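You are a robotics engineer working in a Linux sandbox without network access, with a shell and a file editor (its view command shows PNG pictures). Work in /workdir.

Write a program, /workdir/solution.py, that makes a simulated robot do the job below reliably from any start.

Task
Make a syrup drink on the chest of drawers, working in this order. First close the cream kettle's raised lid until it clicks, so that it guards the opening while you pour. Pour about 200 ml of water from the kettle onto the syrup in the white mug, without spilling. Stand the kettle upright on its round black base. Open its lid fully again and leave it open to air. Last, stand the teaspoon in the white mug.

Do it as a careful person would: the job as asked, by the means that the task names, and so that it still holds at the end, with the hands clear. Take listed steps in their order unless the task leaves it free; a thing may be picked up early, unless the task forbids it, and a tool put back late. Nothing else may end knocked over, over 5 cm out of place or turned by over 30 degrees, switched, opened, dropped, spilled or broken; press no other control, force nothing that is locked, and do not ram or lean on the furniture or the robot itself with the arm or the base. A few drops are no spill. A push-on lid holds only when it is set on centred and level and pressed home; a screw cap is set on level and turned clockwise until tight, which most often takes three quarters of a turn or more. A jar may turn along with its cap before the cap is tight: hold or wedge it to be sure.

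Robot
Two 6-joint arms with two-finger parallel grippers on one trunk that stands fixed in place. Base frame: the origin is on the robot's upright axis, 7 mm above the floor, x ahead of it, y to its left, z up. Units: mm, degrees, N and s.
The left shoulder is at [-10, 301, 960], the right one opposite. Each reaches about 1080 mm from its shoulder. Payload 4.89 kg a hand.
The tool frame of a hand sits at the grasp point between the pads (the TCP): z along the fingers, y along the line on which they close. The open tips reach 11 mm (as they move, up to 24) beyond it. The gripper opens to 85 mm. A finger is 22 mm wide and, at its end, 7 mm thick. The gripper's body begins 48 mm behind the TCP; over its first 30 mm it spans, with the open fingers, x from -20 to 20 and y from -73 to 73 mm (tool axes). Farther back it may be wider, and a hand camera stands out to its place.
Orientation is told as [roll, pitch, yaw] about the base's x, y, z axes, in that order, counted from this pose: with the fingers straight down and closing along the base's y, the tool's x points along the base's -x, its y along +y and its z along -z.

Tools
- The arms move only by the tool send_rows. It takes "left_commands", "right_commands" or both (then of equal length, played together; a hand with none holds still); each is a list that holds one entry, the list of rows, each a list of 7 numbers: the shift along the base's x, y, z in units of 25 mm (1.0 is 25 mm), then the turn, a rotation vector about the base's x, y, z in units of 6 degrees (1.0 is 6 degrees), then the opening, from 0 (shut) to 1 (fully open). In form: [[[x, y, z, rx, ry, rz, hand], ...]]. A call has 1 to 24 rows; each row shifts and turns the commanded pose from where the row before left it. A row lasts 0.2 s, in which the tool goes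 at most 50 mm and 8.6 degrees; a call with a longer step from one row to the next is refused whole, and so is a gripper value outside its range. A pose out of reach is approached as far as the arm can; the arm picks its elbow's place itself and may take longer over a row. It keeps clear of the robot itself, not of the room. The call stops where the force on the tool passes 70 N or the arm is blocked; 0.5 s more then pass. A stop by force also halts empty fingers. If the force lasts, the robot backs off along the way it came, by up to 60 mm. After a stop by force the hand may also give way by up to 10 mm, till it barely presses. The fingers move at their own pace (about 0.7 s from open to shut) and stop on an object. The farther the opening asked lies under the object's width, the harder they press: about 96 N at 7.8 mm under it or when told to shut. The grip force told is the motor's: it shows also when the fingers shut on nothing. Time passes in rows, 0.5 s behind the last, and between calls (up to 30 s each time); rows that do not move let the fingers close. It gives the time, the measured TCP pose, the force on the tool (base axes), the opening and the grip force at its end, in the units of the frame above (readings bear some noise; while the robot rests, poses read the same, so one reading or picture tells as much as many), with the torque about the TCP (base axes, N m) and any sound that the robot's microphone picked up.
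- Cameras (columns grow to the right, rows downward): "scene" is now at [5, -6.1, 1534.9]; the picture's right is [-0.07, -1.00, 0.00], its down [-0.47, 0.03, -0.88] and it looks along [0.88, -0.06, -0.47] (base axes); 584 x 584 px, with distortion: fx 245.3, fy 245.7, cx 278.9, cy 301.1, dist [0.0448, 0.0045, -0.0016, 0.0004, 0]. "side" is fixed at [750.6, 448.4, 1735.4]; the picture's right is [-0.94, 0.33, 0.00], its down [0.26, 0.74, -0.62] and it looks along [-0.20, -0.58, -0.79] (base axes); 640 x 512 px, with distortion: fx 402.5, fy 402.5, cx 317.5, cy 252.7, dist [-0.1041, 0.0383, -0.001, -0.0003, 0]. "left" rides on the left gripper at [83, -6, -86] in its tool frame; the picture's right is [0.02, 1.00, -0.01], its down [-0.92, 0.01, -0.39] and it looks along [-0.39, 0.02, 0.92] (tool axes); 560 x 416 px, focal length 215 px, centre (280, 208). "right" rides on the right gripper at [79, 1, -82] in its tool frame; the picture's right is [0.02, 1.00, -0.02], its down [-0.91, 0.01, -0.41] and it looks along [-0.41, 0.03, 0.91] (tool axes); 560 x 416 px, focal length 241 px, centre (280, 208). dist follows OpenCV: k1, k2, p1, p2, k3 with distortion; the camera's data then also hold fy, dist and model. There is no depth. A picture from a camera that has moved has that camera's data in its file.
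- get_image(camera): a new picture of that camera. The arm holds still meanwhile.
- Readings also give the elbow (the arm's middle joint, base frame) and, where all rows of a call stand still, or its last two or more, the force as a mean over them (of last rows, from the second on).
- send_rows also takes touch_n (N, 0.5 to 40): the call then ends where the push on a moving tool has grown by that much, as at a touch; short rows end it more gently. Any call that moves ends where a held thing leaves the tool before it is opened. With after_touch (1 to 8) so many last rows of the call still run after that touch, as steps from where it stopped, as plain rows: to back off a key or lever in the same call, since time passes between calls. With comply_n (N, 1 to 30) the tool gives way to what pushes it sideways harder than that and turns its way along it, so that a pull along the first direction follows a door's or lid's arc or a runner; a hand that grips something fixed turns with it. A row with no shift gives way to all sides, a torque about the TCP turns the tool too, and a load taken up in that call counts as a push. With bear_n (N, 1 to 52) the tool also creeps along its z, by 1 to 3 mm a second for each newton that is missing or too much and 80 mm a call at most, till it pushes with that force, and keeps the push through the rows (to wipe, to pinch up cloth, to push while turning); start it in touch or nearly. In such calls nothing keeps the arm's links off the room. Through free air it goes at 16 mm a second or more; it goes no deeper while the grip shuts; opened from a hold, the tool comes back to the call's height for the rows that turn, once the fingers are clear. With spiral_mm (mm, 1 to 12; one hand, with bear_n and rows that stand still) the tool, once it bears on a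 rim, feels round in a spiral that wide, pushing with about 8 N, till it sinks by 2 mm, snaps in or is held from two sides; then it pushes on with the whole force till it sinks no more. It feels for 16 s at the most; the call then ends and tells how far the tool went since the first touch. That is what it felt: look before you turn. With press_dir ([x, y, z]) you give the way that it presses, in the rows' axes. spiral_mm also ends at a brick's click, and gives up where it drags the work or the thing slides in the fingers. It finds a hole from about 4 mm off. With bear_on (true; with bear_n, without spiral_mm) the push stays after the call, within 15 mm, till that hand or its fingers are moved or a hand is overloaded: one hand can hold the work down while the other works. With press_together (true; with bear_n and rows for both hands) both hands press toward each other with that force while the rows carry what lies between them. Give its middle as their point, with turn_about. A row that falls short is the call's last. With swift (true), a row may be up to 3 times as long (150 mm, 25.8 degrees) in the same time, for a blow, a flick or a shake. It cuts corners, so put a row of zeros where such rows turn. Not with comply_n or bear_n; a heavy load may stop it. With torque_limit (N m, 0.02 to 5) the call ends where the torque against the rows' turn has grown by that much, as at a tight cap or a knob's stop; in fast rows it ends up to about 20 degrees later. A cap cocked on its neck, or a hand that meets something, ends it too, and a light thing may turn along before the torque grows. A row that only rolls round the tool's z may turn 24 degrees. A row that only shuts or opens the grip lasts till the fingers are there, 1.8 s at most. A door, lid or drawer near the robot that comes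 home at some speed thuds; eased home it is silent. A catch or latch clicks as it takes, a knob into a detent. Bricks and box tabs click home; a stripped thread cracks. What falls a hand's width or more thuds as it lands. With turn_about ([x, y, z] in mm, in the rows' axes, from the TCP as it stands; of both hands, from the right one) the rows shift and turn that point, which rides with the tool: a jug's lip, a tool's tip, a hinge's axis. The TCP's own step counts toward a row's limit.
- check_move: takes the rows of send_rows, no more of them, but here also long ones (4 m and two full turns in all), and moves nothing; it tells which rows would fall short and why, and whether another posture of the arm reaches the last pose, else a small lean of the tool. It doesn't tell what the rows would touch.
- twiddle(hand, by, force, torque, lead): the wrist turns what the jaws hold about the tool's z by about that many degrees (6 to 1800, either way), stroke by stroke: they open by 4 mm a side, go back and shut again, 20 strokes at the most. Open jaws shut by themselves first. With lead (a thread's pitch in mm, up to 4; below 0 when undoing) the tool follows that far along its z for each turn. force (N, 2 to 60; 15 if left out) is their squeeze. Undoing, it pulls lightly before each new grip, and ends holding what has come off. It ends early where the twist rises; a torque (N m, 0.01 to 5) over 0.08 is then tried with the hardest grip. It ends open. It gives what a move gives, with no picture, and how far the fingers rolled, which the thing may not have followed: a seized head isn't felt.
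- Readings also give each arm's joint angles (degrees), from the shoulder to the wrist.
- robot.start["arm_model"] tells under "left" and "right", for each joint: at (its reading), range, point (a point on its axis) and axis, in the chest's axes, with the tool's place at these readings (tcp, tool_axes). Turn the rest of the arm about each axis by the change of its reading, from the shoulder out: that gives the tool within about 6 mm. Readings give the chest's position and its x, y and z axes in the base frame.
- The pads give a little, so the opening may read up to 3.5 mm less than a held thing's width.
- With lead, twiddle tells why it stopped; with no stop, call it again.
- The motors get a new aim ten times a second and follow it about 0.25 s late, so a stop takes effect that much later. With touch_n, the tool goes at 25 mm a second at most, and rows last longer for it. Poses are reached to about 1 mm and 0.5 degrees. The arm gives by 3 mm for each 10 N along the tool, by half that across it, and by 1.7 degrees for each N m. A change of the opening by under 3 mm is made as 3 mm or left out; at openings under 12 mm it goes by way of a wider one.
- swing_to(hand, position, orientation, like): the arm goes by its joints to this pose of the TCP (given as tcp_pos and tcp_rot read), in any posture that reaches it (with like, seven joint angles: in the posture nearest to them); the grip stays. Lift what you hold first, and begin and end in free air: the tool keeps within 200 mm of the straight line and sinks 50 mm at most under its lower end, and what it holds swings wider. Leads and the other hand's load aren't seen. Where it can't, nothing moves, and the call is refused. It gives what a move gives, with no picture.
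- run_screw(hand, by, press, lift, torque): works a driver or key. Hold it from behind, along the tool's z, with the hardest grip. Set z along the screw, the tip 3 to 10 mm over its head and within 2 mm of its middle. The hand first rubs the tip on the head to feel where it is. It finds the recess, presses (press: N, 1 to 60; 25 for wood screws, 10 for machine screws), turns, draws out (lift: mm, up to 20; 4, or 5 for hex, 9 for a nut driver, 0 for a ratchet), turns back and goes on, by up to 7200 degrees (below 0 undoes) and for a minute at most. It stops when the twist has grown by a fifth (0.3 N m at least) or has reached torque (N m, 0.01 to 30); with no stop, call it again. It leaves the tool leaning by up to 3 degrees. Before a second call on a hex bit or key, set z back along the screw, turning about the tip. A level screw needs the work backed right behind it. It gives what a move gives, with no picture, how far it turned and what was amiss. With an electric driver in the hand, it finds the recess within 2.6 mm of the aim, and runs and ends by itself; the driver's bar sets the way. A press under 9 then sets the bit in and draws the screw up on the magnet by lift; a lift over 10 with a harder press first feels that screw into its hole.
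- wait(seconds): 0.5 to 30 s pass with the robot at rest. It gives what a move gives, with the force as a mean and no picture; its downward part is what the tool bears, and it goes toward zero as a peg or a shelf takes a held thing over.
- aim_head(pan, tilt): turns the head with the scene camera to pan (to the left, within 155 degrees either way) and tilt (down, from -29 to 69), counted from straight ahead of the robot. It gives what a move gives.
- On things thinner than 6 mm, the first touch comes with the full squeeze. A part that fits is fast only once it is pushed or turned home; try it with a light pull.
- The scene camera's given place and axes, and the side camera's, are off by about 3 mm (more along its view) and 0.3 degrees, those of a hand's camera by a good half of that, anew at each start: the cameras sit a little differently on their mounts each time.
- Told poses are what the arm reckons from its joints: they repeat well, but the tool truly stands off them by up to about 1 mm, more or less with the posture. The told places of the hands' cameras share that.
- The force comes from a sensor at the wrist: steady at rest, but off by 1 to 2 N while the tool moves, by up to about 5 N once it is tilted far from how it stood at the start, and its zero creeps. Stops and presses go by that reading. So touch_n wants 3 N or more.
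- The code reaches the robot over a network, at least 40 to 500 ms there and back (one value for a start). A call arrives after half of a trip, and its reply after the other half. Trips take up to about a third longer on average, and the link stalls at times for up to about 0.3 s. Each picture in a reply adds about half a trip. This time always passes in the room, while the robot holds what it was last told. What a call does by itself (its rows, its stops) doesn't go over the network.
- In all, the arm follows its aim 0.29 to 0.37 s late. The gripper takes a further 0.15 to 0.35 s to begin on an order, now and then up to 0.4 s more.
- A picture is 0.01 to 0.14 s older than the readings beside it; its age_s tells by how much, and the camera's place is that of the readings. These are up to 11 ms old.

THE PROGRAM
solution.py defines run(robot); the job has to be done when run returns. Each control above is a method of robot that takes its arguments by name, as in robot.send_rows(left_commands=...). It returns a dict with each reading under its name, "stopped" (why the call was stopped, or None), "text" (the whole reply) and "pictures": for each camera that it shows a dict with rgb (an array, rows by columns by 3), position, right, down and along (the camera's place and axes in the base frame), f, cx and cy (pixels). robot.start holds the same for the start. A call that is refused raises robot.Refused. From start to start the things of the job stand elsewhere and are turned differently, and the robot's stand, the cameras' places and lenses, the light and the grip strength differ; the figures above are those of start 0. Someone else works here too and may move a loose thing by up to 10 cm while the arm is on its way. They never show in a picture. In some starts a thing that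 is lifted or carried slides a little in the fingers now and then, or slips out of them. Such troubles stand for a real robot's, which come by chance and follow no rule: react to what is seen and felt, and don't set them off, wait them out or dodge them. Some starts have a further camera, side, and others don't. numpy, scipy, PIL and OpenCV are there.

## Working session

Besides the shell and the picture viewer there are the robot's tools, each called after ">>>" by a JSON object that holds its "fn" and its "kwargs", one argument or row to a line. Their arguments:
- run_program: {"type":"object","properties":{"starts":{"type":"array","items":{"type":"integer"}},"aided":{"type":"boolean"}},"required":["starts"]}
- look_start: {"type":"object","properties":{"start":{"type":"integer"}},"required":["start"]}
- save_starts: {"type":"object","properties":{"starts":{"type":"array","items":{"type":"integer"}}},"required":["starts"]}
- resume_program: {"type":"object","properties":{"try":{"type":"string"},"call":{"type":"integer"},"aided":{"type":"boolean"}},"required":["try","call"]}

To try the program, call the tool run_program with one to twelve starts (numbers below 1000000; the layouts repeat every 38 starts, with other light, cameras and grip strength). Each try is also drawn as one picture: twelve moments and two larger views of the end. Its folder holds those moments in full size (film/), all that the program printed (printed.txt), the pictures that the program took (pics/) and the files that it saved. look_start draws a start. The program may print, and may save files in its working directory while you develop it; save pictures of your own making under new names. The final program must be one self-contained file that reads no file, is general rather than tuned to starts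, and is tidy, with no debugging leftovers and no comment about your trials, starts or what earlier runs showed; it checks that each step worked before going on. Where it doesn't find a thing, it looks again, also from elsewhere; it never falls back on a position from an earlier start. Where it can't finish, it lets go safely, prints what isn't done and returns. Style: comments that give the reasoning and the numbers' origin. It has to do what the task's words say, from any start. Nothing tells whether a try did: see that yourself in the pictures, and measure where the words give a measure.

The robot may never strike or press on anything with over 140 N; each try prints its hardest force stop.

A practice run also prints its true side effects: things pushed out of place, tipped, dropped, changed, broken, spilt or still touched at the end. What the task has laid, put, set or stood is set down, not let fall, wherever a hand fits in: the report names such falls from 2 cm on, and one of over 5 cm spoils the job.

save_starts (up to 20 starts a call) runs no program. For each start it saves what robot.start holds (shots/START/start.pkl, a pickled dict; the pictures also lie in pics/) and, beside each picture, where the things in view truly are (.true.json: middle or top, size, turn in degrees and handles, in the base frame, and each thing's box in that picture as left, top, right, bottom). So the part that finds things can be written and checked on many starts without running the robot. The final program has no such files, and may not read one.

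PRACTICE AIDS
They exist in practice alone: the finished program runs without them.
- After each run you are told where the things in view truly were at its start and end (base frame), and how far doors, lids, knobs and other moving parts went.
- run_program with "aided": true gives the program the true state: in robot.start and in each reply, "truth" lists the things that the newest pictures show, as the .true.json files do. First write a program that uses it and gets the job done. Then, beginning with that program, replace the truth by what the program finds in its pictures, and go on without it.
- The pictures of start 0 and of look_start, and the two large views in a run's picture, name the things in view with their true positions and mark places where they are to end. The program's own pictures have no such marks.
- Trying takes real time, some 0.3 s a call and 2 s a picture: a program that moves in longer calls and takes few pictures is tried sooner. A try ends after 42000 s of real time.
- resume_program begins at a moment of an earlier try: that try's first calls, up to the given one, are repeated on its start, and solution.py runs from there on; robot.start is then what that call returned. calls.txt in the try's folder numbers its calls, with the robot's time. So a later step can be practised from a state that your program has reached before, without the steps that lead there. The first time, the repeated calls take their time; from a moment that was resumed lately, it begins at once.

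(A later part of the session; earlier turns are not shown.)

```bash
cd /workdir && cat src/c_view.py src/d_things.py
```

```text
# ---------------------------------------------------------------------------
# Pictures. A thing is first searched for by trying its pattern at many places,
# then measured by fitting its outline to the edges in all views at once.
# ---------------------------------------------------------------------------

CAMERAS = ("left", "right", "scene")
# The stated errors of each camera's place (mm) and axes (degrees).
CAMERA_DOUBT = np.repeat([[1.7, 0.17], [1.7, 0.17], [3.5, 0.3]], 3, axis=1)
# Weights of red, green and blue that make a thing stand out from the brown wood.
LIGHT, STEEL, SYRUP = (0.3, 0.4, 0.3), (-0.85, 0.2, 0.9), (0.5, 0.5, -1)
BLUE, PINK, YELLOW = (-1.2, 0, 1.2), (2.2, -4, 2.0), (1.0, 1.3, -2.0)


def hidden(points, eye, balls):
    """Whether a ball lies on the line of sight to each point."""
    covered = np.zeros(points.shape[:-1], bool)
    rays, distance = unit(points - eye), np.linalg.norm(points - eye, axis=-1)
    for ball in balls:
        centre = ball[:3] - eye
        along = rays @ centre
        covered |= (along > 0) & (along < distance) & (centre @ centre - along**2 < ball[3]**2)
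    return covered


class View:
    """A picture with its camera and what of the robot stands in its way:
    balls, and for a hand's camera the pose and opening of its own gripper."""

    def __init__(self, camera, picture, balls, tool=None, opening=0.0):
        self.camera, self.balls, self.tool, self.opening = camera, balls, tool, opening
        self.eye = np.array(picture["position"], float)
        self.axes = np.array([picture["right"], picture["down"], picture["along"]], float)
        self.focal = np.array([picture["f"], picture.get("fy", picture["f"])])
        self.centre = np.array([picture["cx"], picture["cy"]]) - 0.5  # as array indices
        self.lens = picture.get("dist", np.zeros(5))
        # Differences of logarithms depend neither on the light nor on the colour
        # cast. The 8 grey levels added keep the grain in black things small.
        self.tone = np.log(cv2.GaussianBlur(np.asarray(picture["rgb"], np.float32), (0, 0), 0.6) + 8)
        self.light = self.channel(LIGHT)

    def channel(self, weights):
        return self.tone @ np.float32(weights)

    def pixel_size(self, points):
        return np.linalg.norm(points - self.eye, axis=-1) / self.focal[0]

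    def project(self, points):
        local = (points - self.eye) @ self.axes.T
        x, y = np.moveaxis(local[..., :2] / np.maximum(local[..., 2:], 1.0), -1, 0)
        k1, k2, p1, p2, k3 = self.lens
        r = np.minimum(x * x + y * y, 4.0)
        gain = 1 + r * (k1 + r * (k2 + r * k3)) + 2 * p1 * y + 2 * p2 * x
        return np.stack([x * gain + p2 * r, y * gain + p1 * r], -1) * self.focal + self.centre

    def sees(self, points):
        pixels = self.project(points)
        seen = np.all((pixels > 2) & (pixels < np.array(self.light.shape[::-1]) - 3), axis=-1)
        if self.tool is not None:
            # Where the line of sight crosses the near and the far face of the fingers.
            eye, points_here = (apply(np.linalg.inv(self.tool), p) for p in (self.eye, points))
            rays = (points_here - eye) / np.maximum(eye[0] - points_here[..., :1], 1e-3)
            for face in (14, -14):
                _, y, z = np.moveaxis(eye + rays * (eye[0] - face), -1, 0)
                outside = np.abs(y) - self.opening / 2
                seen &= (z > 26) | ((z > -42) & (outside < -2)) | (outside > 12 + np.maximum(0, -5 - z) * 2.5)
        return seen & ~hidden(points, self.eye, self.balls)

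    def sample(self, image, points):
        """The image's values at a table (rows by columns) of points."""
        pixels = np.clip(self.project(points), -1e4, 1e4).astype(np.float32)
        blocks = np.array_split(pixels, len(pixels) // 30000 + 1)  # OpenCV's size limit
        return np.concatenate([cv2.remap(image, block, None, cv2.INTER_LINEAR, borderMode=cv2.BORDER_REPLICATE)
                               for block in blocks])

    def pattern(self, image, places, spots):
        """The image's values at spots (towards the camera, sideways, up) round each place."""
        towards = unit((self.eye - places) * (1, 1, 0))
        axes = np.stack([towards, np.cross(Z, towards), np.broadcast_to(Z, towards.shape)], axis=1)
        return self.sample(image, places[:, None] + spots @ axes)

    def edges(self, points, brighter, reach, colour=LIGHT):
        """How far off each point the nearest strong step towards `brighter` lies, and its contrast."""
        size = self.pixel_size(points)[:, None]
        share = np.linspace(-1, 1, 41)
        reach = np.maximum(reach, 2.5 * size)
        half = np.maximum(0.8 * size, reach / 20)
        image = np.exp(self.channel(colour))
        dark, bright = (self.sample(image, points[:, None] + (reach * share + side)[..., None] * brighter[:, None])
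                        for side in (-half, half))
        best = np.argmax((bright - dark) * (1 - 0.4 * share**2), axis=1)
        contrast = np.log(bright / dark)[np.arange(len(points)), best]
        return reach[:, 0] * share[best], np.where(np.abs(share[best]) < 1, contrast, 0)


def grid(*ranges):
    return np.stack(np.meshgrid(*ranges, indexing="ij"), -1).astype(float)


def ring(radius, height, angles):
    return np.asarray(radius)[..., None] * heading(np.asarray(angles, float)) + np.asarray(height)[..., None] * Z


def edge(points, brighter, shown=True):
    """Outline rows: point, direction of the edge, direction to its brighter side."""
    rows = np.c_[points, np.gradient(points, axis=0), np.broadcast_to(brighter, points.shape)]
    return rows[np.broadcast_to(shown, len(rows))]


def flanks(centres, radii, eye, light):
    """The two outlines of a light or dark round body, as seen from the eye."""
    steps = np.gradient(centres, axis=0)
    along, radii = unit(steps), np.broadcast_to(radii, len(centres))
    slope = np.gradient(radii) / np.linalg.norm(steps, axis=1)
    height = np.sum((eye - centres) * along, axis=1)
    level = eye - centres - height[:, None] * along
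    cos = np.clip((radii + slope * height) / np.linalg.norm(level, axis=1), -1, 1)[:, None]
    outwards = [cos * unit(level) + side * np.sqrt(1 - cos**2) * np.cross(along, unit(level)) for side in (-1, 1)]
    return np.vstack([edge(centres + radii[:, None] * out, -out if light else out, np.abs(cos[:, 0]) < 0.9)
                      for out in outwards])


class Thing:
    """A pose and a scale for a shape whose outline(eye) is known at scale 1."""

    def __init__(self, outline, pose, scale, colour=LIGHT):
        self.outline, self.pose, self.scale, self.colour = outline, pose, scale, colour
        self.match = 0.0

    @property
    def place(self):
        return self.pose[:3, 3]

    @property
    def yaw(self):
        return bearing(self.pose[:3, 0])

    @property
    def tilt(self):
        return float(np.degrees(np.arccos(min(self.pose[2, 2], 1.0))))

    def at(self, points):
        return apply(self.pose, np.asarray(points, float) * self.scale)

    def moved(self, pose):
        return Thing(self.outline, pose, self.scale, self.colour)

    def seen_edges(self, view):
        """Points of the outline in sight, with the direction across it to the brighter side."""
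        rows = self.outline(apply(np.linalg.inv(self.pose), view.eye) / self.scale)
        rows = rows[view.sees(self.at(rows[:, :3]))]
        points, along, brighter = self.at(rows[:, :3]), *(rows[:, i:i + 3] @ self.pose[:3, :3].T for i in (3, 6))
        across = unit(np.cross(along, points - view.eye))
        return points, across * np.sign(np.sum(across * brighter, axis=1))[:, None]

    def fitted(self, views, freedom, reaches=(14, 9, 6, 4, 2.5, 2), frame=None):
        """The thing moved onto the edges. `freedom` tells how far its place, turn
        and scale may be off, along and about the base's axes or those of `frame`.
        The cameras' errors are solved for as well, which weighs the views
        fairly. `match` is the share of the outline found."""
        thing = self.moved(self.pose)
        doubt = np.r_[freedom, CAMERA_DOUBT.ravel()] + 1e-6
        total = np.zeros(len(doubt))
        for reach in reaches:
            normal, right_side, hits = np.diag(doubt**-2), -total / doubt**2, [np.zeros(5)]
            axes, pivot = (np.eye(3), thing.place) if frame is None else (frame[:3, :3], frame[:3, 3])
            for view in views:
                points, across = thing.seen_edges(view)
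                if len(points) == 0:
                    continue
                arm, first = points - pivot, 7 + 6 * CAMERAS.index(view.camera)
                slopes = np.zeros((len(points), len(doubt)))
                slopes[:, :7] = np.c_[across @ axes, np.radians(np.cross(arm, across)) @ axes, np.sum(arm * across, axis=1)]
                slopes[:, first:first + 6] = np.c_[across @ view.axes.T,
                                                   np.radians(np.cross(points - view.eye, across)) @ view.axes.T]
                expected = points + across * (slopes[:, 7:] @ total[7:])[:, None]
                offset, contrast = view.edges(expected, across, reach, self.colour)
                noise = np.hypot(0.7 * view.pixel_size(points), 0.7)
                weight = np.clip(contrast / 0.1 - 0.5, 0, 1) / (1 + (offset / np.maximum(noise, reach / 2))**2)**2
                normal += slopes.T * (weight / noise**2) @ slopes
                right_side += slopes.T @ (weight / noise**2 * offset)
                hits.append((contrast > 0.06) & (np.abs(offset) < 1.5 * noise))
            step = np.linalg.solve(normal, right_side)
            total += step
            thing.pose = shift(axes @ step[:3]) @ turn(axes @ step[3:6], pivot) @ thing.pose
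            thing.scale *= 1 + step[6]
            thing.match = np.concatenate(hits).mean()
        return thing


# ---------------------------------------------------------------------------
# The things' shapes at scale 1, measured in close pictures. All share one
# scale. Origins lie under the middle; x points to the kettle's spout, the mug's
# handle and the spoon's bowl.
# ---------------------------------------------------------------------------

TOP_SIZE = np.array([448.0, 798.0])  # of the chest of drawers
BASE_RADIUS, BASE_HEIGHT = 89.5, 23.0
FOOT_HEIGHT = 16.0  # of the kettle on its base, whose plug reaches into the foot
RIM_HEIGHT = 195.0
LIP = np.array([81.0, 0, RIM_HEIGHT])
HINGE = np.array([-62.0, 0, 199])
KNOB, KNOB_WIDTH = np.array([12.5, 0, 223]), 23.0  # with the lid shut
LID_RADIUS, LID_OPEN, LID_AJAR = 60.3, 82.0, 3.0  # ajar, it rests on its catch
HANDLE = np.array([(-72, 0, 178), (-84, 0, 180), (-96, 0, 180.5), (-108, 0, 177.5), (-117, 0, 168), (-121, 0, 156),
                   (-122, 0, 140), (-123, 0, 124), (-124, 0, 108), (-125, 0, 92), (-126, 0, 76),
                   (-126, 0, 61), (-121, 0, 49), (-111, 0, 42.5), (-99, 0, 39), (-88, 0, 36.5)])
HANDLE_RADIUS, HANDLE_LEAN = 11.0, 3.4
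MUG_RADIUS, MUG_BORE, MUG_HEIGHT = 39.3, 35.0, 95.0
SPOON_HALF = 70.0
ROUND = np.arange(0, 360, 10.0)


def body_radius(height):
    return np.interp(height, (22, RIM_HEIGHT), (79.2, 60.8))


def spout_bulge(angle):
    return 20 * np.exp(-(((angle + 180) % 360 - 180) / 17)**2)


def lid_turn(angle):
    return turn(-Y * angle, HINGE)


def kettle_outline(eye, shut=False):
    heights = np.linspace(25, 160, 12)
    body = np.c_[heights[:, None] * Z, body_radius(heights)]

    def on_body(height, angle, brighter, proud=0.0):
        points = ring(body_radius(height) + proud, height, angle)
        facing = np.sum((unit(points * (1, 1, 0)) + 0.11 * Z) * unit(eye - points), axis=1)
        return edge(points, brighter, facing > 0.2)

    handle = flanks(HANDLE, HANDLE_RADIUS, eye, light=False)
    rim = np.arange(-21, 22, 2.0) if shut else np.r_[-126:-30:12, -30:30:4, 30:130:12].astype(float)
    cover, above = np.arange(40, 321, 10.0), eye[2] > RIM_HEIGHT + 40
    return np.vstack([
        flanks(body[:, :3], body[:, 3], eye, light=True),
        handle[~hidden(handle[:, :3], eye, body + (0, 0, 0, 2))],
        on_body(16.4, ROUND, Z),  # the black foot
        on_body(np.linspace(40, 135, 8), 87.6, -X, 0.9),  # the gauge's side and top
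        on_body(144.6, np.linspace(78, 85, 3), Z, 0.9),
        edge(ring(55.8 + spout_bulge(rim), RIM_HEIGHT, rim), heading(rim), above),
        edge(ring(LID_RADIUS, HINGE[2], cover), heading(cover), above and shut)])


def kettle_balls(kettle, lid):
    """Balls that line the kettle's skin, with the lid at this angle."""
    height, angle = grid(np.linspace(7, RIM_HEIGHT - 6, 13), np.arange(0, 360, 15)).reshape(-1, 2).T
    body = ring(body_radius(height) - 7 + spout_bulge(angle) * np.clip((height - 150) / 39, 0, 1)**2, height, angle)
    cover = np.vstack([ring(50, 199, np.arange(45, 320, 30)), ring(25, 204, np.arange(0, 360, 60)), KNOB])
    switch = ring([88, 104, 118], 23, 120)
    parts = ((body, 8), (HANDLE, HANDLE_RADIUS), (apply(lid_turn(lid), cover), 11), (switch, 12))
    return np.vstack([np.c_[kettle.at(points), np.full(len(points), radius)] for points, radius in parts])


def base_outline(eye):
    near = heading(ROUND) @ eye > BASE_RADIUS
    return np.vstack([edge(ring(BASE_RADIUS - 0.5, 0.0, ROUND), heading(ROUND), near),
                      edge(ring(BASE_RADIUS - 3, FOOT_HEIGHT - 1, ROUND), heading(ROUND), ~near)])


def mug_outline(eye):
    outwards = heading(ROUND)
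    return np.vstack([flanks(np.linspace(12, 85, 7)[:, None] * Z, MUG_RADIUS, eye, light=True),
                      edge(ring(38.0, 4.5, ROUND), Z, outwards @ eye > 60),
                      edge(ring(39.8, MUG_HEIGHT, ROUND), -outwards, outwards @ eye < 25),
                      edge(ring(35.9, MUG_HEIGHT, ROUND), outwards, outwards @ eye > 25)])


def spoon_point(along, across=0.0):
    """A point of the lying spoon; its handle rises from the top to the neck."""
    height = np.interp(along, (-70, 14, 28, 70), (2, 13, 11, 8))
    return np.stack(np.broadcast_arrays(along, across, height), -1)


def spoon_outline(eye):
    along, angles = np.linspace(-64, 16, 11), np.linspace(-135, 135, 15)
    bowl = heading(angles) * (22.5, 14.3, 0)
    parts = [edge(spoon_point(along, side * np.interp(along, (-60, 16), (5, 2.7))), -side * Y) for side in (-1, 1)]
    return np.vstack(parts + [edge(spoon_point(47.5 + bowl[:, 0], bowl[:, 1]), -heading(angles)),
                              edge(spoon_point(-SPOON_HALF, np.array([-2.0, 2.0])), X)])


# ---------------------------------------------------------------------------
# Finding things. Each search gives None where nothing fits well enough.
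# ---------------------------------------------------------------------------

def upright(place, yaw=0.0, height=0.0, scale=0.0):
    """Freedom of a fit for a thing that stands level."""
    return place, place, height, 0, 0, yaw, scale


def best_match(things, least):
    best = max(things, key=lambda thing: thing.match, default=None)
    return best if best is not None and best.match >= least else None


def search_kettle(views):
    """A light body between a black base and a dark top, anywhere within reach."""
    places = np.array([grid(np.arange(480, 1020, 14), np.arange(-550, 550, 14), height).reshape(-1, 3)
                       for height in range(700, 940, 15)])
    body = np.vstack([ring(body_radius(height), height, (-55, -20, 20, 55)) for height in (30, 80, 130, 175)])
    dark = (ring(83, -2, np.linspace(-60, 60, 6)), ring(35, RIM_HEIGHT, np.arange(0, 360, 60)))

    def score(view, level):
        light = np.sort(view.pattern(view.light, level, body), axis=1)[:, 2:10].mean(axis=1)  # skips the gauge
        step = light - np.maximum(*(view.pattern(view.light, level, spots).mean(axis=1) for spots in dark))
        return np.where(view.sees(level + 100 * Z), step, 0)

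    def fit(place, yaw):
        kettle = Thing(kettle_outline, shift(place) @ turn(Z * yaw), 1.0)
        return kettle.fitted(views, upright(20, 10, 20, 0.02), (20, 14, 9, 6, 4))

    scores = np.array([sum(score(view, level) for view in views) for level in places])
    leaders = [places[i, np.argmax(scores[i])] for i in np.argsort(-scores.max(axis=1))[:8]]
    turned = best_match([fit(place, yaw) for place in leaders[:2] for yaw in range(0, 360, 15)], 0)
    return best_match([fit(place, turned.yaw) for place in leaders], 0.6)


def straight_edges(views, origin, yaw, distances, span):
    """How well a straight edge across the direction `yaw` shows at each distance."""
    out = heading(yaw)
    points = origin + grid(distances, span) @ [out, np.cross(Z, out)]
    total, count = 0, 10
    for view in views:
        reach, seen = 1.2 * view.pixel_size(points)[..., None] * out, view.sees(points)
        step = view.sample(view.tone, points + reach) - view.sample(view.tone, points - reach)
        total += np.sum(np.tanh(2 * np.linalg.norm(step, axis=2)) * seen, axis=1)
        count += seen.sum(axis=1)
    return total / count


def search_top(views, kettle):
    """Pose of the middle of the chest's top: two pairs of edges round the kettle."""
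    def pair(origin, yaw, size, span):
        distances = np.arange(-size + 80, -80, 2)
        near, far = (straight_edges(views, origin, yaw, distances + more, span) for more in (0, size))
        score = near + ndimage.maximum_filter(far, 7)
        return score.max(), yaw, distances[np.argmax(score)] + size / 2

    depth, width = TOP_SIZE * kettle.scale
    middle = kettle.at(-FOOT_HEIGHT * Z)
    _, yaw, ahead = max(pair(middle, yaw, depth, np.arange(-200, 500, 25)) for yaw in np.arange(-25, 25, 0.5))
    middle += ahead * heading(yaw)
    middle += pair(middle, yaw + 90, width, np.arange(-200, 200, 15))[2] * heading(yaw + 90)
    return shift(middle) @ turn(Z * yaw)


def search_wall(views, top):
    """Distance from the top's middle to the wall on its right, by the edge of the 80 mm skirting."""
    distances = np.arange(TOP_SIZE[1] / 2 + 100, 1000, 3)
    score = straight_edges(views, np.r_[top[:2, 3], 80], bearing(top[:3, 0]) - 90, distances, np.arange(-900, -350, 25))
    return distances[np.argmax(score)]


def agreed(views, places, height, score):
    """Mean of score(view) over the views that see this height over each place.
    The half vote added makes one view count for less than several."""
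    seen = np.array([view.sees(places + height * Z) for view in views])
    return np.sum(seen * np.array([score(view) for view in views]), axis=0) / (seen.sum(axis=0) + 0.5)


def peaks(places, score, count, apart):
    """Indices of the best places that lie apart."""
    score, found = score.copy(), []
    for _ in range(count):
        found.append(np.argmax(score))
        score[np.linalg.norm(places - places[found[-1]], axis=1) < apart] = -np.inf
    return found


def search_coloured(views, wood, places, colour, radius, low, high):
    """Place of an upright round thing that has, between two heights, more of this colour than the wood."""
    def border(radius, inset):
        sides = [ring(radius, height, (90, 270)) for height in np.linspace(low, high, 4)]
        return np.vstack(sides + [ring(radius, low + inset, (-40, 0, 40)), ring(radius, high - inset, (140, 180, 220))])

    def score(view):
        image = view.channel(colour)
        image = np.clip(image - np.median(view.sample(image, wood)) - 0.5, 0, 1)
        inside, beside = (view.pattern(image, places, spots).mean(axis=1)
                          for spots in (border(0.8 * radius, 3), border(1.2 * radius + 2, -3)))
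        return inside - beside

    scores = agreed(views, places, (low + high) / 2, score)
    DBG.append(scores[peaks(places,scores,2,90)])
    return places[np.argmax(scores)] if scores.max() > 0.15 else None


def search_tumbler(views, table, scale):
    """Of the clear glass only the rim shows, as a thin dark ring. `table` is a
    2 mm grid of places; the views may disagree by one step of it."""
    places = table.reshape(-1, 3)

    def score(view):
        inner, rim, outer = (view.pattern(view.light, places, ring(radius, 91.5, ROUND[::2]) * scale)
                             for radius in (35, 38.5, 42))
        darkness = np.clip(np.minimum(inner, outer) - rim, -0.03, 0.05).mean(axis=1)
        return ndimage.maximum_filter(darkness.reshape(table.shape[:2]), 3).ravel()

    scores = agreed(views, places, 91.5 * scale, score)
    DBG.append(100*scores[peaks(places,scores,2,40)])
    return places[np.argmax(scores)] if scores.max() > 0.012 else None


def search_mug(views, places, scale):
    """A white ring and wall that are lighter than what lies beside them."""
    inside = np.vstack([ring(37, MUG_HEIGHT, ROUND[::4]), ring(37, 20, (-50, 0, 50)), ring(37, 60, (-50, 0, 50))])
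    beside = np.vstack([ring(52, MUG_HEIGHT, (100, 140, 180, 220, 260)), ring(52, 0, (-80, -40, 0, 40, 80))])

    def score(view):
        light, dark = (np.sort(view.pattern(view.light, places, spots * scale), axis=1) for spots in (inside, beside))
        return light[:, :10].mean(axis=1) - dark[:, 2:9].mean(axis=1)

    leaders = places[peaks(places, agreed(views, places, MUG_HEIGHT * scale, score), 3, 20)]
    mug = best_match([Thing(mug_outline, shift(place), scale).fitted(views, upright(10, height=1), (9, 6, 4, 2.5, 2))
                      for place in leaders], 0.6)
    if mug is None:
        return None
    yaws = np.arange(0, 360, 4.0)
    handle = mug.at(ring((52, 62, 70, 70, 60), (79, 74, 60, 44, 28), yaws[:, None]))
    lightness = 0
    for view in views:
        clear = view.sees(handle) & ~hidden(handle, view.eye, post_balls(mug.place, 41 * scale, MUG_HEIGHT * scale))
        values = view.sample(view.light, handle)
        lightness += np.sum(clear * (values - np.percentile(values, 30)), axis=1)
    mug.pose = mug.pose @ turn(Z * yaws[np.argmax(lightness)])
    return mug


def post_balls(place, radius, height):
    heights = np.linspace(0.3 * radius, height - 0.3 * radius, int(2 * height / radius) + 1)
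    return np.c_[place + heights[:, None] * Z, np.full(len(heights), radius)]


def search_spoon(views, places, scale):
    """A steel-grey bowl on the wood, and a handle that leads off it."""
    def score(view):
        image = view.channel(STEEL)
        around = np.sort(view.pattern(image, places, ring(30, 0, ROUND[::3])), axis=1)
        return view.pattern(image, places, ring(7, 8, ROUND[::6])).mean(axis=1) - around[:, 6:11].mean(axis=1)

    yaws, spoons = np.arange(0, 360, 2.0), []
    for bowl in places[peaks(places, agreed(views, places, 8, score), 6, 8)]:
        poses = [shift(bowl) @ turn(Z * yaw) @ shift(-47.5 * scale * X) for yaw in yaws]
        lines = [np.array([apply(pose, spoon_point(np.linspace(-62, 18, 12), across) * scale) for pose in poses])
                 for across in (0, -11, 11)]
        ridge = 0
        for view in views:
            middle, left, right = (view.sample(view.channel(STEEL), line) for line in lines)
            ridge += np.sum(view.sees(lines[0]) * np.clip(middle - np.maximum(left, right), 0, 0.3), axis=1)
        spoon = Thing(spoon_outline, poses[np.argmax(ridge)], scale, STEEL)
        spoons.append(spoon.fitted(views, upright(8, 6, 1), (8, 6, 4, 2.5, 2)))
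    return best_match(spoons, 0.6)


def search_base(views, base):
    """The base's round edge, within the 100 mm that it may have been moved."""
    def fit(offset):
        return base.moved(shift(offset) @ base.pose).fitted(views, upright(15))

    same = fit((0, 0, 0))
    DBG.append((same.match, same.place - base.place))
    if same.match > 0.65:
        return same
    offsets = grid(np.arange(-108, 109, 24), np.arange(-108, 109, 24), 0).reshape(-1, 3)
    return best_match([fit(offset) for offset in offsets], 0.65)


def lid_angle(view, kettle):
    """The raised lid's angle, by its black knob against the wall, or 0 if it is down."""
    angles = np.arange(45, 92, 0.5)
    knob = KNOB + np.array([(-7, 0, 2), (0, 0, 4), (7, 0, 2), (-7, 0, -2), (7, 0, -2)])
    beside = KNOB + np.array([(-7, 0, 10), (0, 0, 9), (7, 0, 10), (-17, 0, 4), (17, 0, 4)])
    dark, light = (view.sample(view.light, kettle.at([apply(lid_turn(angle), points) for angle in angles]))
                   for points in (knob, beside))
    score = ndimage.uniform_filter1d(light.min(axis=1) - dark.max(axis=1), 5)
    DBG.append(score.max())
    return angles[np.argmax(score)] + 2.5 if score.max() > 0.15 else 0.0


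def liquid_level(view, mug):
    """Height (at scale 1) of the drink's edge on the mug's far wall, or None.
    The syrup takes the blue out of the light, even when it is thinned."""
    heights = np.arange(-4, 90, 0.25)
    height, angle = np.moveaxis(grid(heights, np.arange(-70, 71, 4)), -1, 0)
    wall = mug.place + ring(MUG_BORE, height, bearing(mug.place - view.eye) + angle) * mug.scale
    reach = 2.5 * view.pixel_size(mug.place) * Z
    rim = mug.at(MUG_HEIGHT * Z)
    sight = view.eye - (wall - reach)
    entry = view.eye - sight * (view.eye[2] - rim[2]) / sight[..., 2:]
    seen = view.sees(wall) & (np.linalg.norm(entry - rim, axis=2) < (MUG_BORE - 3) * mug.scale)
    rows = seen.sum(axis=1) > 6
    if rows.sum() < len(rows) / 2:
        return None
    heights, wall, share = heights[rows], wall[rows], seen[rows] / seen[rows].sum(axis=1, keepdims=True)
    # Colour tells the drink from shadows, but it sets in only some mm under the edge.
    tint = np.sum(share * view.sample(view.channel(SYRUP), wall), axis=1)
    tint -= np.percentile(tint, 4)
    white = heights[(tint < 0.12) & (heights > heights[np.argmax(tint - heights / 500)])]
    DBG.append(tint[heights < 70].max())
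    if tint[heights < 70].max() < 0.17 or len(white) == 0:
        return None
    # The edge's middle is taken from the plain values; logarithms would shift it to the dark side.
    blue = np.exp(view.tone[..., 2])
    rise = np.sum(share * (view.sample(blue, wall + reach) - view.sample(blue, wall - reach)), axis=1)
    rise *= np.exp(-((heights - white[0] - 1) / 7)**4)
    weight = np.maximum(rise - 0.7 * rise.max(), 0)
    return float(weight @ heights / weight.sum()) if rise.max() > 0 else None


def spoon_in_mug(view, mug, level):
    """Whether the spoon's handle, some 20 degrees wide, shows as a grey spoke across the yellow drink."""
    angle, radius = np.moveaxis(grid(np.arange(0, 360, 3), np.arange(15, 30, 2)), -1, 0)
    tint = view.sample(view.channel(SYRUP), mug.at(ring(radius, level, angle)))
    tint = ndimage.uniform_filter1d(tint, 3, axis=0, mode="wrap")
    spoke = np.minimum(np.roll(tint, 8, axis=0), np.roll(tint, -8, axis=0)) - tint
    DBG.append(np.median(spoke.max(axis=0)))
    return np.median(spoke.max(axis=0)) > 0.3
```

```bash
cd /workdir && cat src/e_room.py src/f_worker.py
```

```text
# ---------------------------------------------------------------------------
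# The workplace as it was last seen, and the room that is left in it.
# ---------------------------------------------------------------------------

# Radius and height of what else stands on the chest.
OTHERS = {"flask": (39, 266), "tin": (55, 117), "bottle": (34, 215), "tumbler": (41, 93)}
# Colour, radius, lower and upper end of the part by which each is found.
COLOURED = {"flask": (BLUE, 37, 8, 160), "tin": (PINK, 44, 0, 114), "bottle": (YELLOW, 15, 200, 213)}
SOLID = -np.inf  # the inner radius of a post that has no bore


class Room:
    def __init__(self, kettle, top, wall):
        self.kettle, self.top, self.wall, self.scale = kettle, top, wall, kettle.scale
        self.base = Thing(base_outline, kettle.pose @ shift(-FOOT_HEIGHT * kettle.scale * Z), kettle.scale)
        self.lid = LID_OPEN
        self.mug = self.spoon = None
        self.level = 0.0  # of the drink in the mug
        self.others = {}

    def set_lid(self, angle):
        self.lid = angle
        self.kettle.outline = functools.partial(kettle_outline, shut=angle < 5)

    def seat(self):
        """Where the kettle stands on its base."""
        return self.base.pose @ shift(FOOT_HEIGHT * self.scale * Z)

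    def kettle_raised(self):
        """Whether the kettle stands at the height of its base rather than on the bare top."""
        return self.kettle.place[2] - self.top[2, 3] > FOOT_HEIGHT / 2

    def table(self, step):
        """A grid of places on the chest's top."""
        depth, width = TOP_SIZE * self.scale / 2
        return apply(self.top, grid(np.arange(-depth, depth, step), np.arange(-width, width, step), 0)[:, :, 0])

    def places(self, step):
        return self.table(step).reshape(-1, 3)

    def posts(self, without=()):
        """Upright tubes: place, outer radius, inner radius, height."""
        posts = [(place, OTHERS[name][0], SOLID, OTHERS[name][1]) for name, place in self.others.items()]
        posts.append((self.base.place, BASE_RADIUS, SOLID, BASE_HEIGHT))
        posts.append((apply(self.top, (-30, 820 * self.scale, 0)), 200, SOLID, 420))  # the fan on the desk at the left
        if self.mug is not None and "mug" not in without:
            posts += [(self.mug.place, MUG_RADIUS, MUG_BORE, MUG_HEIGHT), (self.mug.place, MUG_BORE, SOLID, self.level),
                      (self.mug.at(49 * X), 10, SOLID, 86), (self.mug.at(67 * X), 10, SOLID, 80)]
        if self.spoon is not None and "spoon" not in without:
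            posts += [(self.spoon.at(along * X), 16, SOLID, 14) for along in (-54, -27, 0, 27, 54)]
        return np.array([np.r_[place, np.multiply(sizes, self.scale)] for place, *sizes in posts])

    def offsets(self, balls, without):
        """How far the middle of each ball lies beside and above each post."""
        posts = self.posts(without)
        apart = np.linalg.norm(balls[:, None, :2] - posts[:, :2], axis=2)
        return np.maximum(apart - posts[:, 3], posts[:, 4] - apart), balls[:, 2:3] - posts[:, 2] - posts[:, 5]

    def gap(self, balls, without=()):
        """The least distance from the balls to anything but the things named."""
        beside, above = self.offsets(balls, without)
        ahead, left, up = apply(np.linalg.inv(self.top), balls[:, :3]).T
        gaps = [np.hypot(np.maximum(beside, 0), np.maximum(above, 0)).min(axis=1),
                TOP_SIZE[0] * self.scale / 2 + 15 - ahead, self.wall + left]  # the chest stands at the back wall
        if "top" not in without:
            gaps.append(up)
        gap = (np.min(gaps, axis=0) - balls[:, 3]).min()
        return gap if "kettle" in without else min(gap, ball_gap(balls, kettle_balls(self.kettle, self.lid)))

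    def rise(self, balls, margin):
        """How far the balls have to go up to pass over everything by this margin."""
        beside, above = self.offsets(balls, ())
        radius = balls[:, 3:] + margin
        over_posts = np.sqrt(np.maximum(radius**2 - np.maximum(beside, 0)**2, 0)) - above
        return max(over_posts[beside < radius].max(initial=0), (self.top[2, 3] + radius - balls[:, 2:3]).max())

    def behind(self, views, *names):
        """The views with what lies behind these things masked."""
        balls = [post_balls(self.others[name], *np.multiply(OTHERS[name], self.scale))
                 for name in names if name in self.others]
        if "kettle" in names:
            heights = np.linspace(30, 170, 6)
            balls.append(np.c_[self.kettle.at(heights[:, None] * Z), body_radius(heights) * self.scale])
            balls.append(np.c_[self.kettle.at(ring((58, 71, 58), RIM_HEIGHT - 4, (-13, 0, 13))), np.full(3, 14)])
        if "mug" in names and self.mug is not None:
            balls.append(post_balls(self.mug.place, 44 * self.scale, MUG_HEIGHT * self.scale))
        views = [copy.copy(view) for view in views]
        for view in views:
            view.balls = np.vstack([view.balls] + balls)
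        return views

    def find_mug(self, views):
        mug = search_mug(self.behind(views, "kettle"), self.places(7), self.scale)
        self.mug = mug or self.mug
        return mug is not None

    def find_spoon(self, views):
        views = self.behind(views, "kettle", "mug", *COLOURED)
        self.spoon = search_spoon(views, self.places(4), self.scale)
        return self.spoon is not None

    def find_others(self, views):
        """Tells whether all were seen. One that was not stays where it was last seen."""
        views, seen = self.behind(views, "kettle", "mug"), 0
        for name in OTHERS:
            if name in COLOURED:
                colour, *sizes = COLOURED[name]
                places = self.places(5)
                if name in self.others:  # nobody moves a thing by over 100 mm
                    places = places[np.linalg.norm(places - self.others[name], axis=1) < 115]
                place = search_coloured(views, self.table(20), places, colour, *np.multiply(sizes, self.scale))
            else:
                close = [view for view in views if view.camera in HANDS]
                place = search_tumbler(self.behind(close, *COLOURED), self.table(2), self.scale)
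            if place is not None:
                self.others[name], seen = place, seen + 1
        return seen == len(OTHERS)

    def update(self, views):
        """Looks for the standing things again and tells whether the mug was seen."""
        found = self.find_mug(views)
        self.find_others(views)
        return found


# ---------------------------------------------------------------------------
# Looking and moving about.
# ---------------------------------------------------------------------------

HAND_CAMERA = np.array([81.0, 0, -84])  # in the tool frame, within a few mm
# Both hands high and apart, out of the head camera's way, looking ahead.
PARKED = {"left": tool_pose((420, 380, 1280), -20), "right": tool_pose((400, -380, 1280))}


class Worker:
    def __init__(self, robot):
        self.robot, self.arms, self.room = robot, Arms(robot), None
        self.load = {hand: np.zeros((0, 4)) for hand in HANDS}  # balls in the tool frame

    def look(self, *cameras):
        views = []
        for camera in cameras:
            picture = self.robot.get_image(camera=camera)["pictures"][camera]
            balls = np.vstack([self.arms.balls(hand) for hand in HANDS if hand != camera])
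            balls[:, 3] = np.maximum(balls[:, 3], 16)
            own = (self.arms.measured(camera), self.arms.gap(camera)) if camera in HANDS else ()
            views.append(View(camera, picture, balls, *own))
        return views

    def body(self, hand, pose, opening=None):
        """The balls of an arm and its load at this pose, or None if it is out of reach."""
        joints, load = joints_for(hand, pose), self.load[hand]
        if joints is None:
            return None
        arm = arm_balls(hand, joints, self.arms.opening[hand] if opening is None else opening)
        return np.vstack([arm, np.c_[apply(pose, load[:, :3]), load[:, 3]]])

    def gap(self, hand, pose, opening=None, without=()):
        balls = self.body(hand, pose, opening)
        if balls is None:
            return -np.inf
        if "load" in without:
            balls = balls[:len(balls) - len(self.load[hand])]
        return min(np.inf if "arm" in without else ball_gap(balls, self.arms.balls(OTHER[hand])),
                   np.inf if self.room is None else self.room.gap(balls, without))

    def route(self, hand, goal, opening=None):
        """The shortest way that keeps clear: out from the start, across, and in to the goal."""
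        start = self.arms.pose[hand]
        widest = max(self.arms.opening[hand], opening or 0)
        near_start, near_goal = (self.gap(hand, pose, widest) for pose in (start, goal))
        if near_start == -np.inf or near_goal < -3:
            return None

        def line(a, b):
            move, rotvec = difference(a, b)
            count = 2 + int(np.linalg.norm(move) / 15 + np.linalg.norm(rotvec) / 4)
            return [between(a, b, share) for share in np.linspace(0, 1, count)]

        def clear(pose):
            # 25 mm of room is asked for, less only while leaving or nearing a tight place.
            left, ahead = (np.linalg.norm(pose[:3, 3] - end[:3, 3]) for end in (start, goal))
            return self.gap(hand, pose, widest) > min(25, near_start - 3 + left / 25, near_goal - 3 + ahead / 25)

        detours = grid((0, -90, -200), (0, 100 * SIDE[hand]), (0, 60, 150, 300)).reshape(-1, 3)
        legs = [[line(end, shift(detour) @ end) for detour in detours] for end in (start, goal)]
        free = functools.cache(lambda end, detour: all(map(clear, legs[end][detour])))
        pairs = itertools.product(range(len(detours)), repeat=2)
        for i, k in sorted(pairs, key=lambda pair: length(legs[0][pair[0]] + legs[1][pair[1]][::-1])):
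            if not (free(0, i) and free(1, k)):
                continue
            out, back = legs[0][i], legs[1][k][::-1]
            # Across, the tool turns as the joints take it, so that the wrist never winds
            # up. Where the arm can, the fingers still keep to the straight line.
            first, last = joints_for(hand, out[-1]), joints_for(hand, back[0])
            count = len(line(out[-1], back[0])) + int(np.abs(last - first).max() / 10)
            bowed = np.array([arm_chain(hand, joints)[0] for joints in np.linspace(first, last, count)])
            straight = bowed.copy()
            straight[:, :3, 3] = np.linspace(out[-1][:3, 3], back[0][:3, 3], count)
            for across in (straight, bowed):
                if all(map(clear, across)):
                    return [*out, *across, *back]
        return None

    def move(self, hand, poses, **options):
        stopped = self.arms.move(hand, poses, **options)
        if stopped:
            raise Disturbed(f"the {hand} arm was stopped: {stopped}")

    def ease_wrist(self, hand):
        """Turns the tool on the spot, if its work has left a joint beyond its range."""
        pose = self.arms.pose[hand]
        for spare in range(2, 20, 2):
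            if joints_for(hand, pose) is None:
                pose, _ = arm_chain(hand, np.clip(self.arms.joints(hand), *(JOINT_RANGE + (spare, -spare)).T))
                pose[:3, 3] = self.arms.pose[hand][:3, 3] - (spare - 2) * X
        if pose is not self.arms.pose[hand]:
            log('ease', *difference(self.arms.pose[hand], pose))
            self.move(hand, [pose], speed=40, spin=10)

    def travel(self, hand, goal, opening=None, **options):
        self.ease_wrist(hand)
        path = self.route(hand, goal, opening)
        if path is None:
            raise Unfinished(f"the {hand} arm has no clear way")
        self.move(hand, path, opening=opening, **options)

    def back_off(self, hand, distance):
        self.move(hand, [backed(self.arms.pose[hand], distance)], speed=80)

    def hover(self, hand, pose):
        """Takes a hand to a place to look from. If that is too far, it looks from further back."""
        for _ in range(12):
            if joints_for(hand, shift(10 * X) @ pose) is None:
                pose = shift(-10 * X) @ turn(-3 * Y, pose[:3, 3]) @ pose
        self.travel(hand, pose, None if len(self.load[hand]) else FULL_OPENING)

    def overlook(self, ahead=-130, left=100):
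        """Takes the left hand 400 mm over a place on the top: above the raised lid, the tallest thing."""
        self.hover("left", self.room.top @ tool_pose((ahead, left, 400), 0, 88))

    def find_kettle(self):
        """The kettle and the views that show it: first from afar, then from above."""
        for closer, pan in ((0, 0), (80, -20), (-60, 20)):
            for hand in HANDS:
                self.travel(hand, shift(closer * (X + SIDE[hand] * Y)) @ PARKED[hand], FULL_OPENING)
            self.arms.reply = self.robot.aim_head(pan=pan, tilt=42)
            views = self.look(*CAMERAS)
            kettle = search_kettle(views)
            if kettle is None:
                continue
            for hand, offset, dip in (("left", (-80, 260, 385), 85), ("right", (-80, 0, 385), 90),
                                      ("right", (-150, -70, 290), 48)):
                self.hover(hand, tool_pose(kettle.place + offset, 0, dip))
                views += self.look(hand)
            kettle = kettle.fitted(views, upright(20, 10, 20, 0.04))
            leaning = kettle.fitted(views, (8, 8, 8, 4, 4, 4, 0))  # as it does beside the base's plug
            kettle = leaning if leaning.tilt > 2.5 and leaning.match > kettle.match else kettle
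            if kettle.match > 0.7:
                return kettle, views
        raise Unfinished("no upright kettle was found")

    def scan(self, found):
        """Looks over the top with the left hand, from more places until found(views) holds."""
        views = []
        for ahead, left in ((-130, 250), (-130, 60), (-30, 160), (-200, 160), (-60, 320)):
            self.overlook(ahead, left)
            views = views[-2:] + self.look("left")
            if len(views) > 1 and found(views):
                return True
        return False

    def survey(self):
        kettle, views = self.find_kettle()
        top = search_top(views[3:5], kettle)
        room = self.room = Room(kettle, top, search_wall(views[1:2], top))
        self.scan(lambda seen: room.find_mug(seen + views[4:]) and room.find_others(seen + views[2:])
                  and room.find_spoon(seen))
        if room.mug is None:
            raise Unfinished("the white mug was not found")
```

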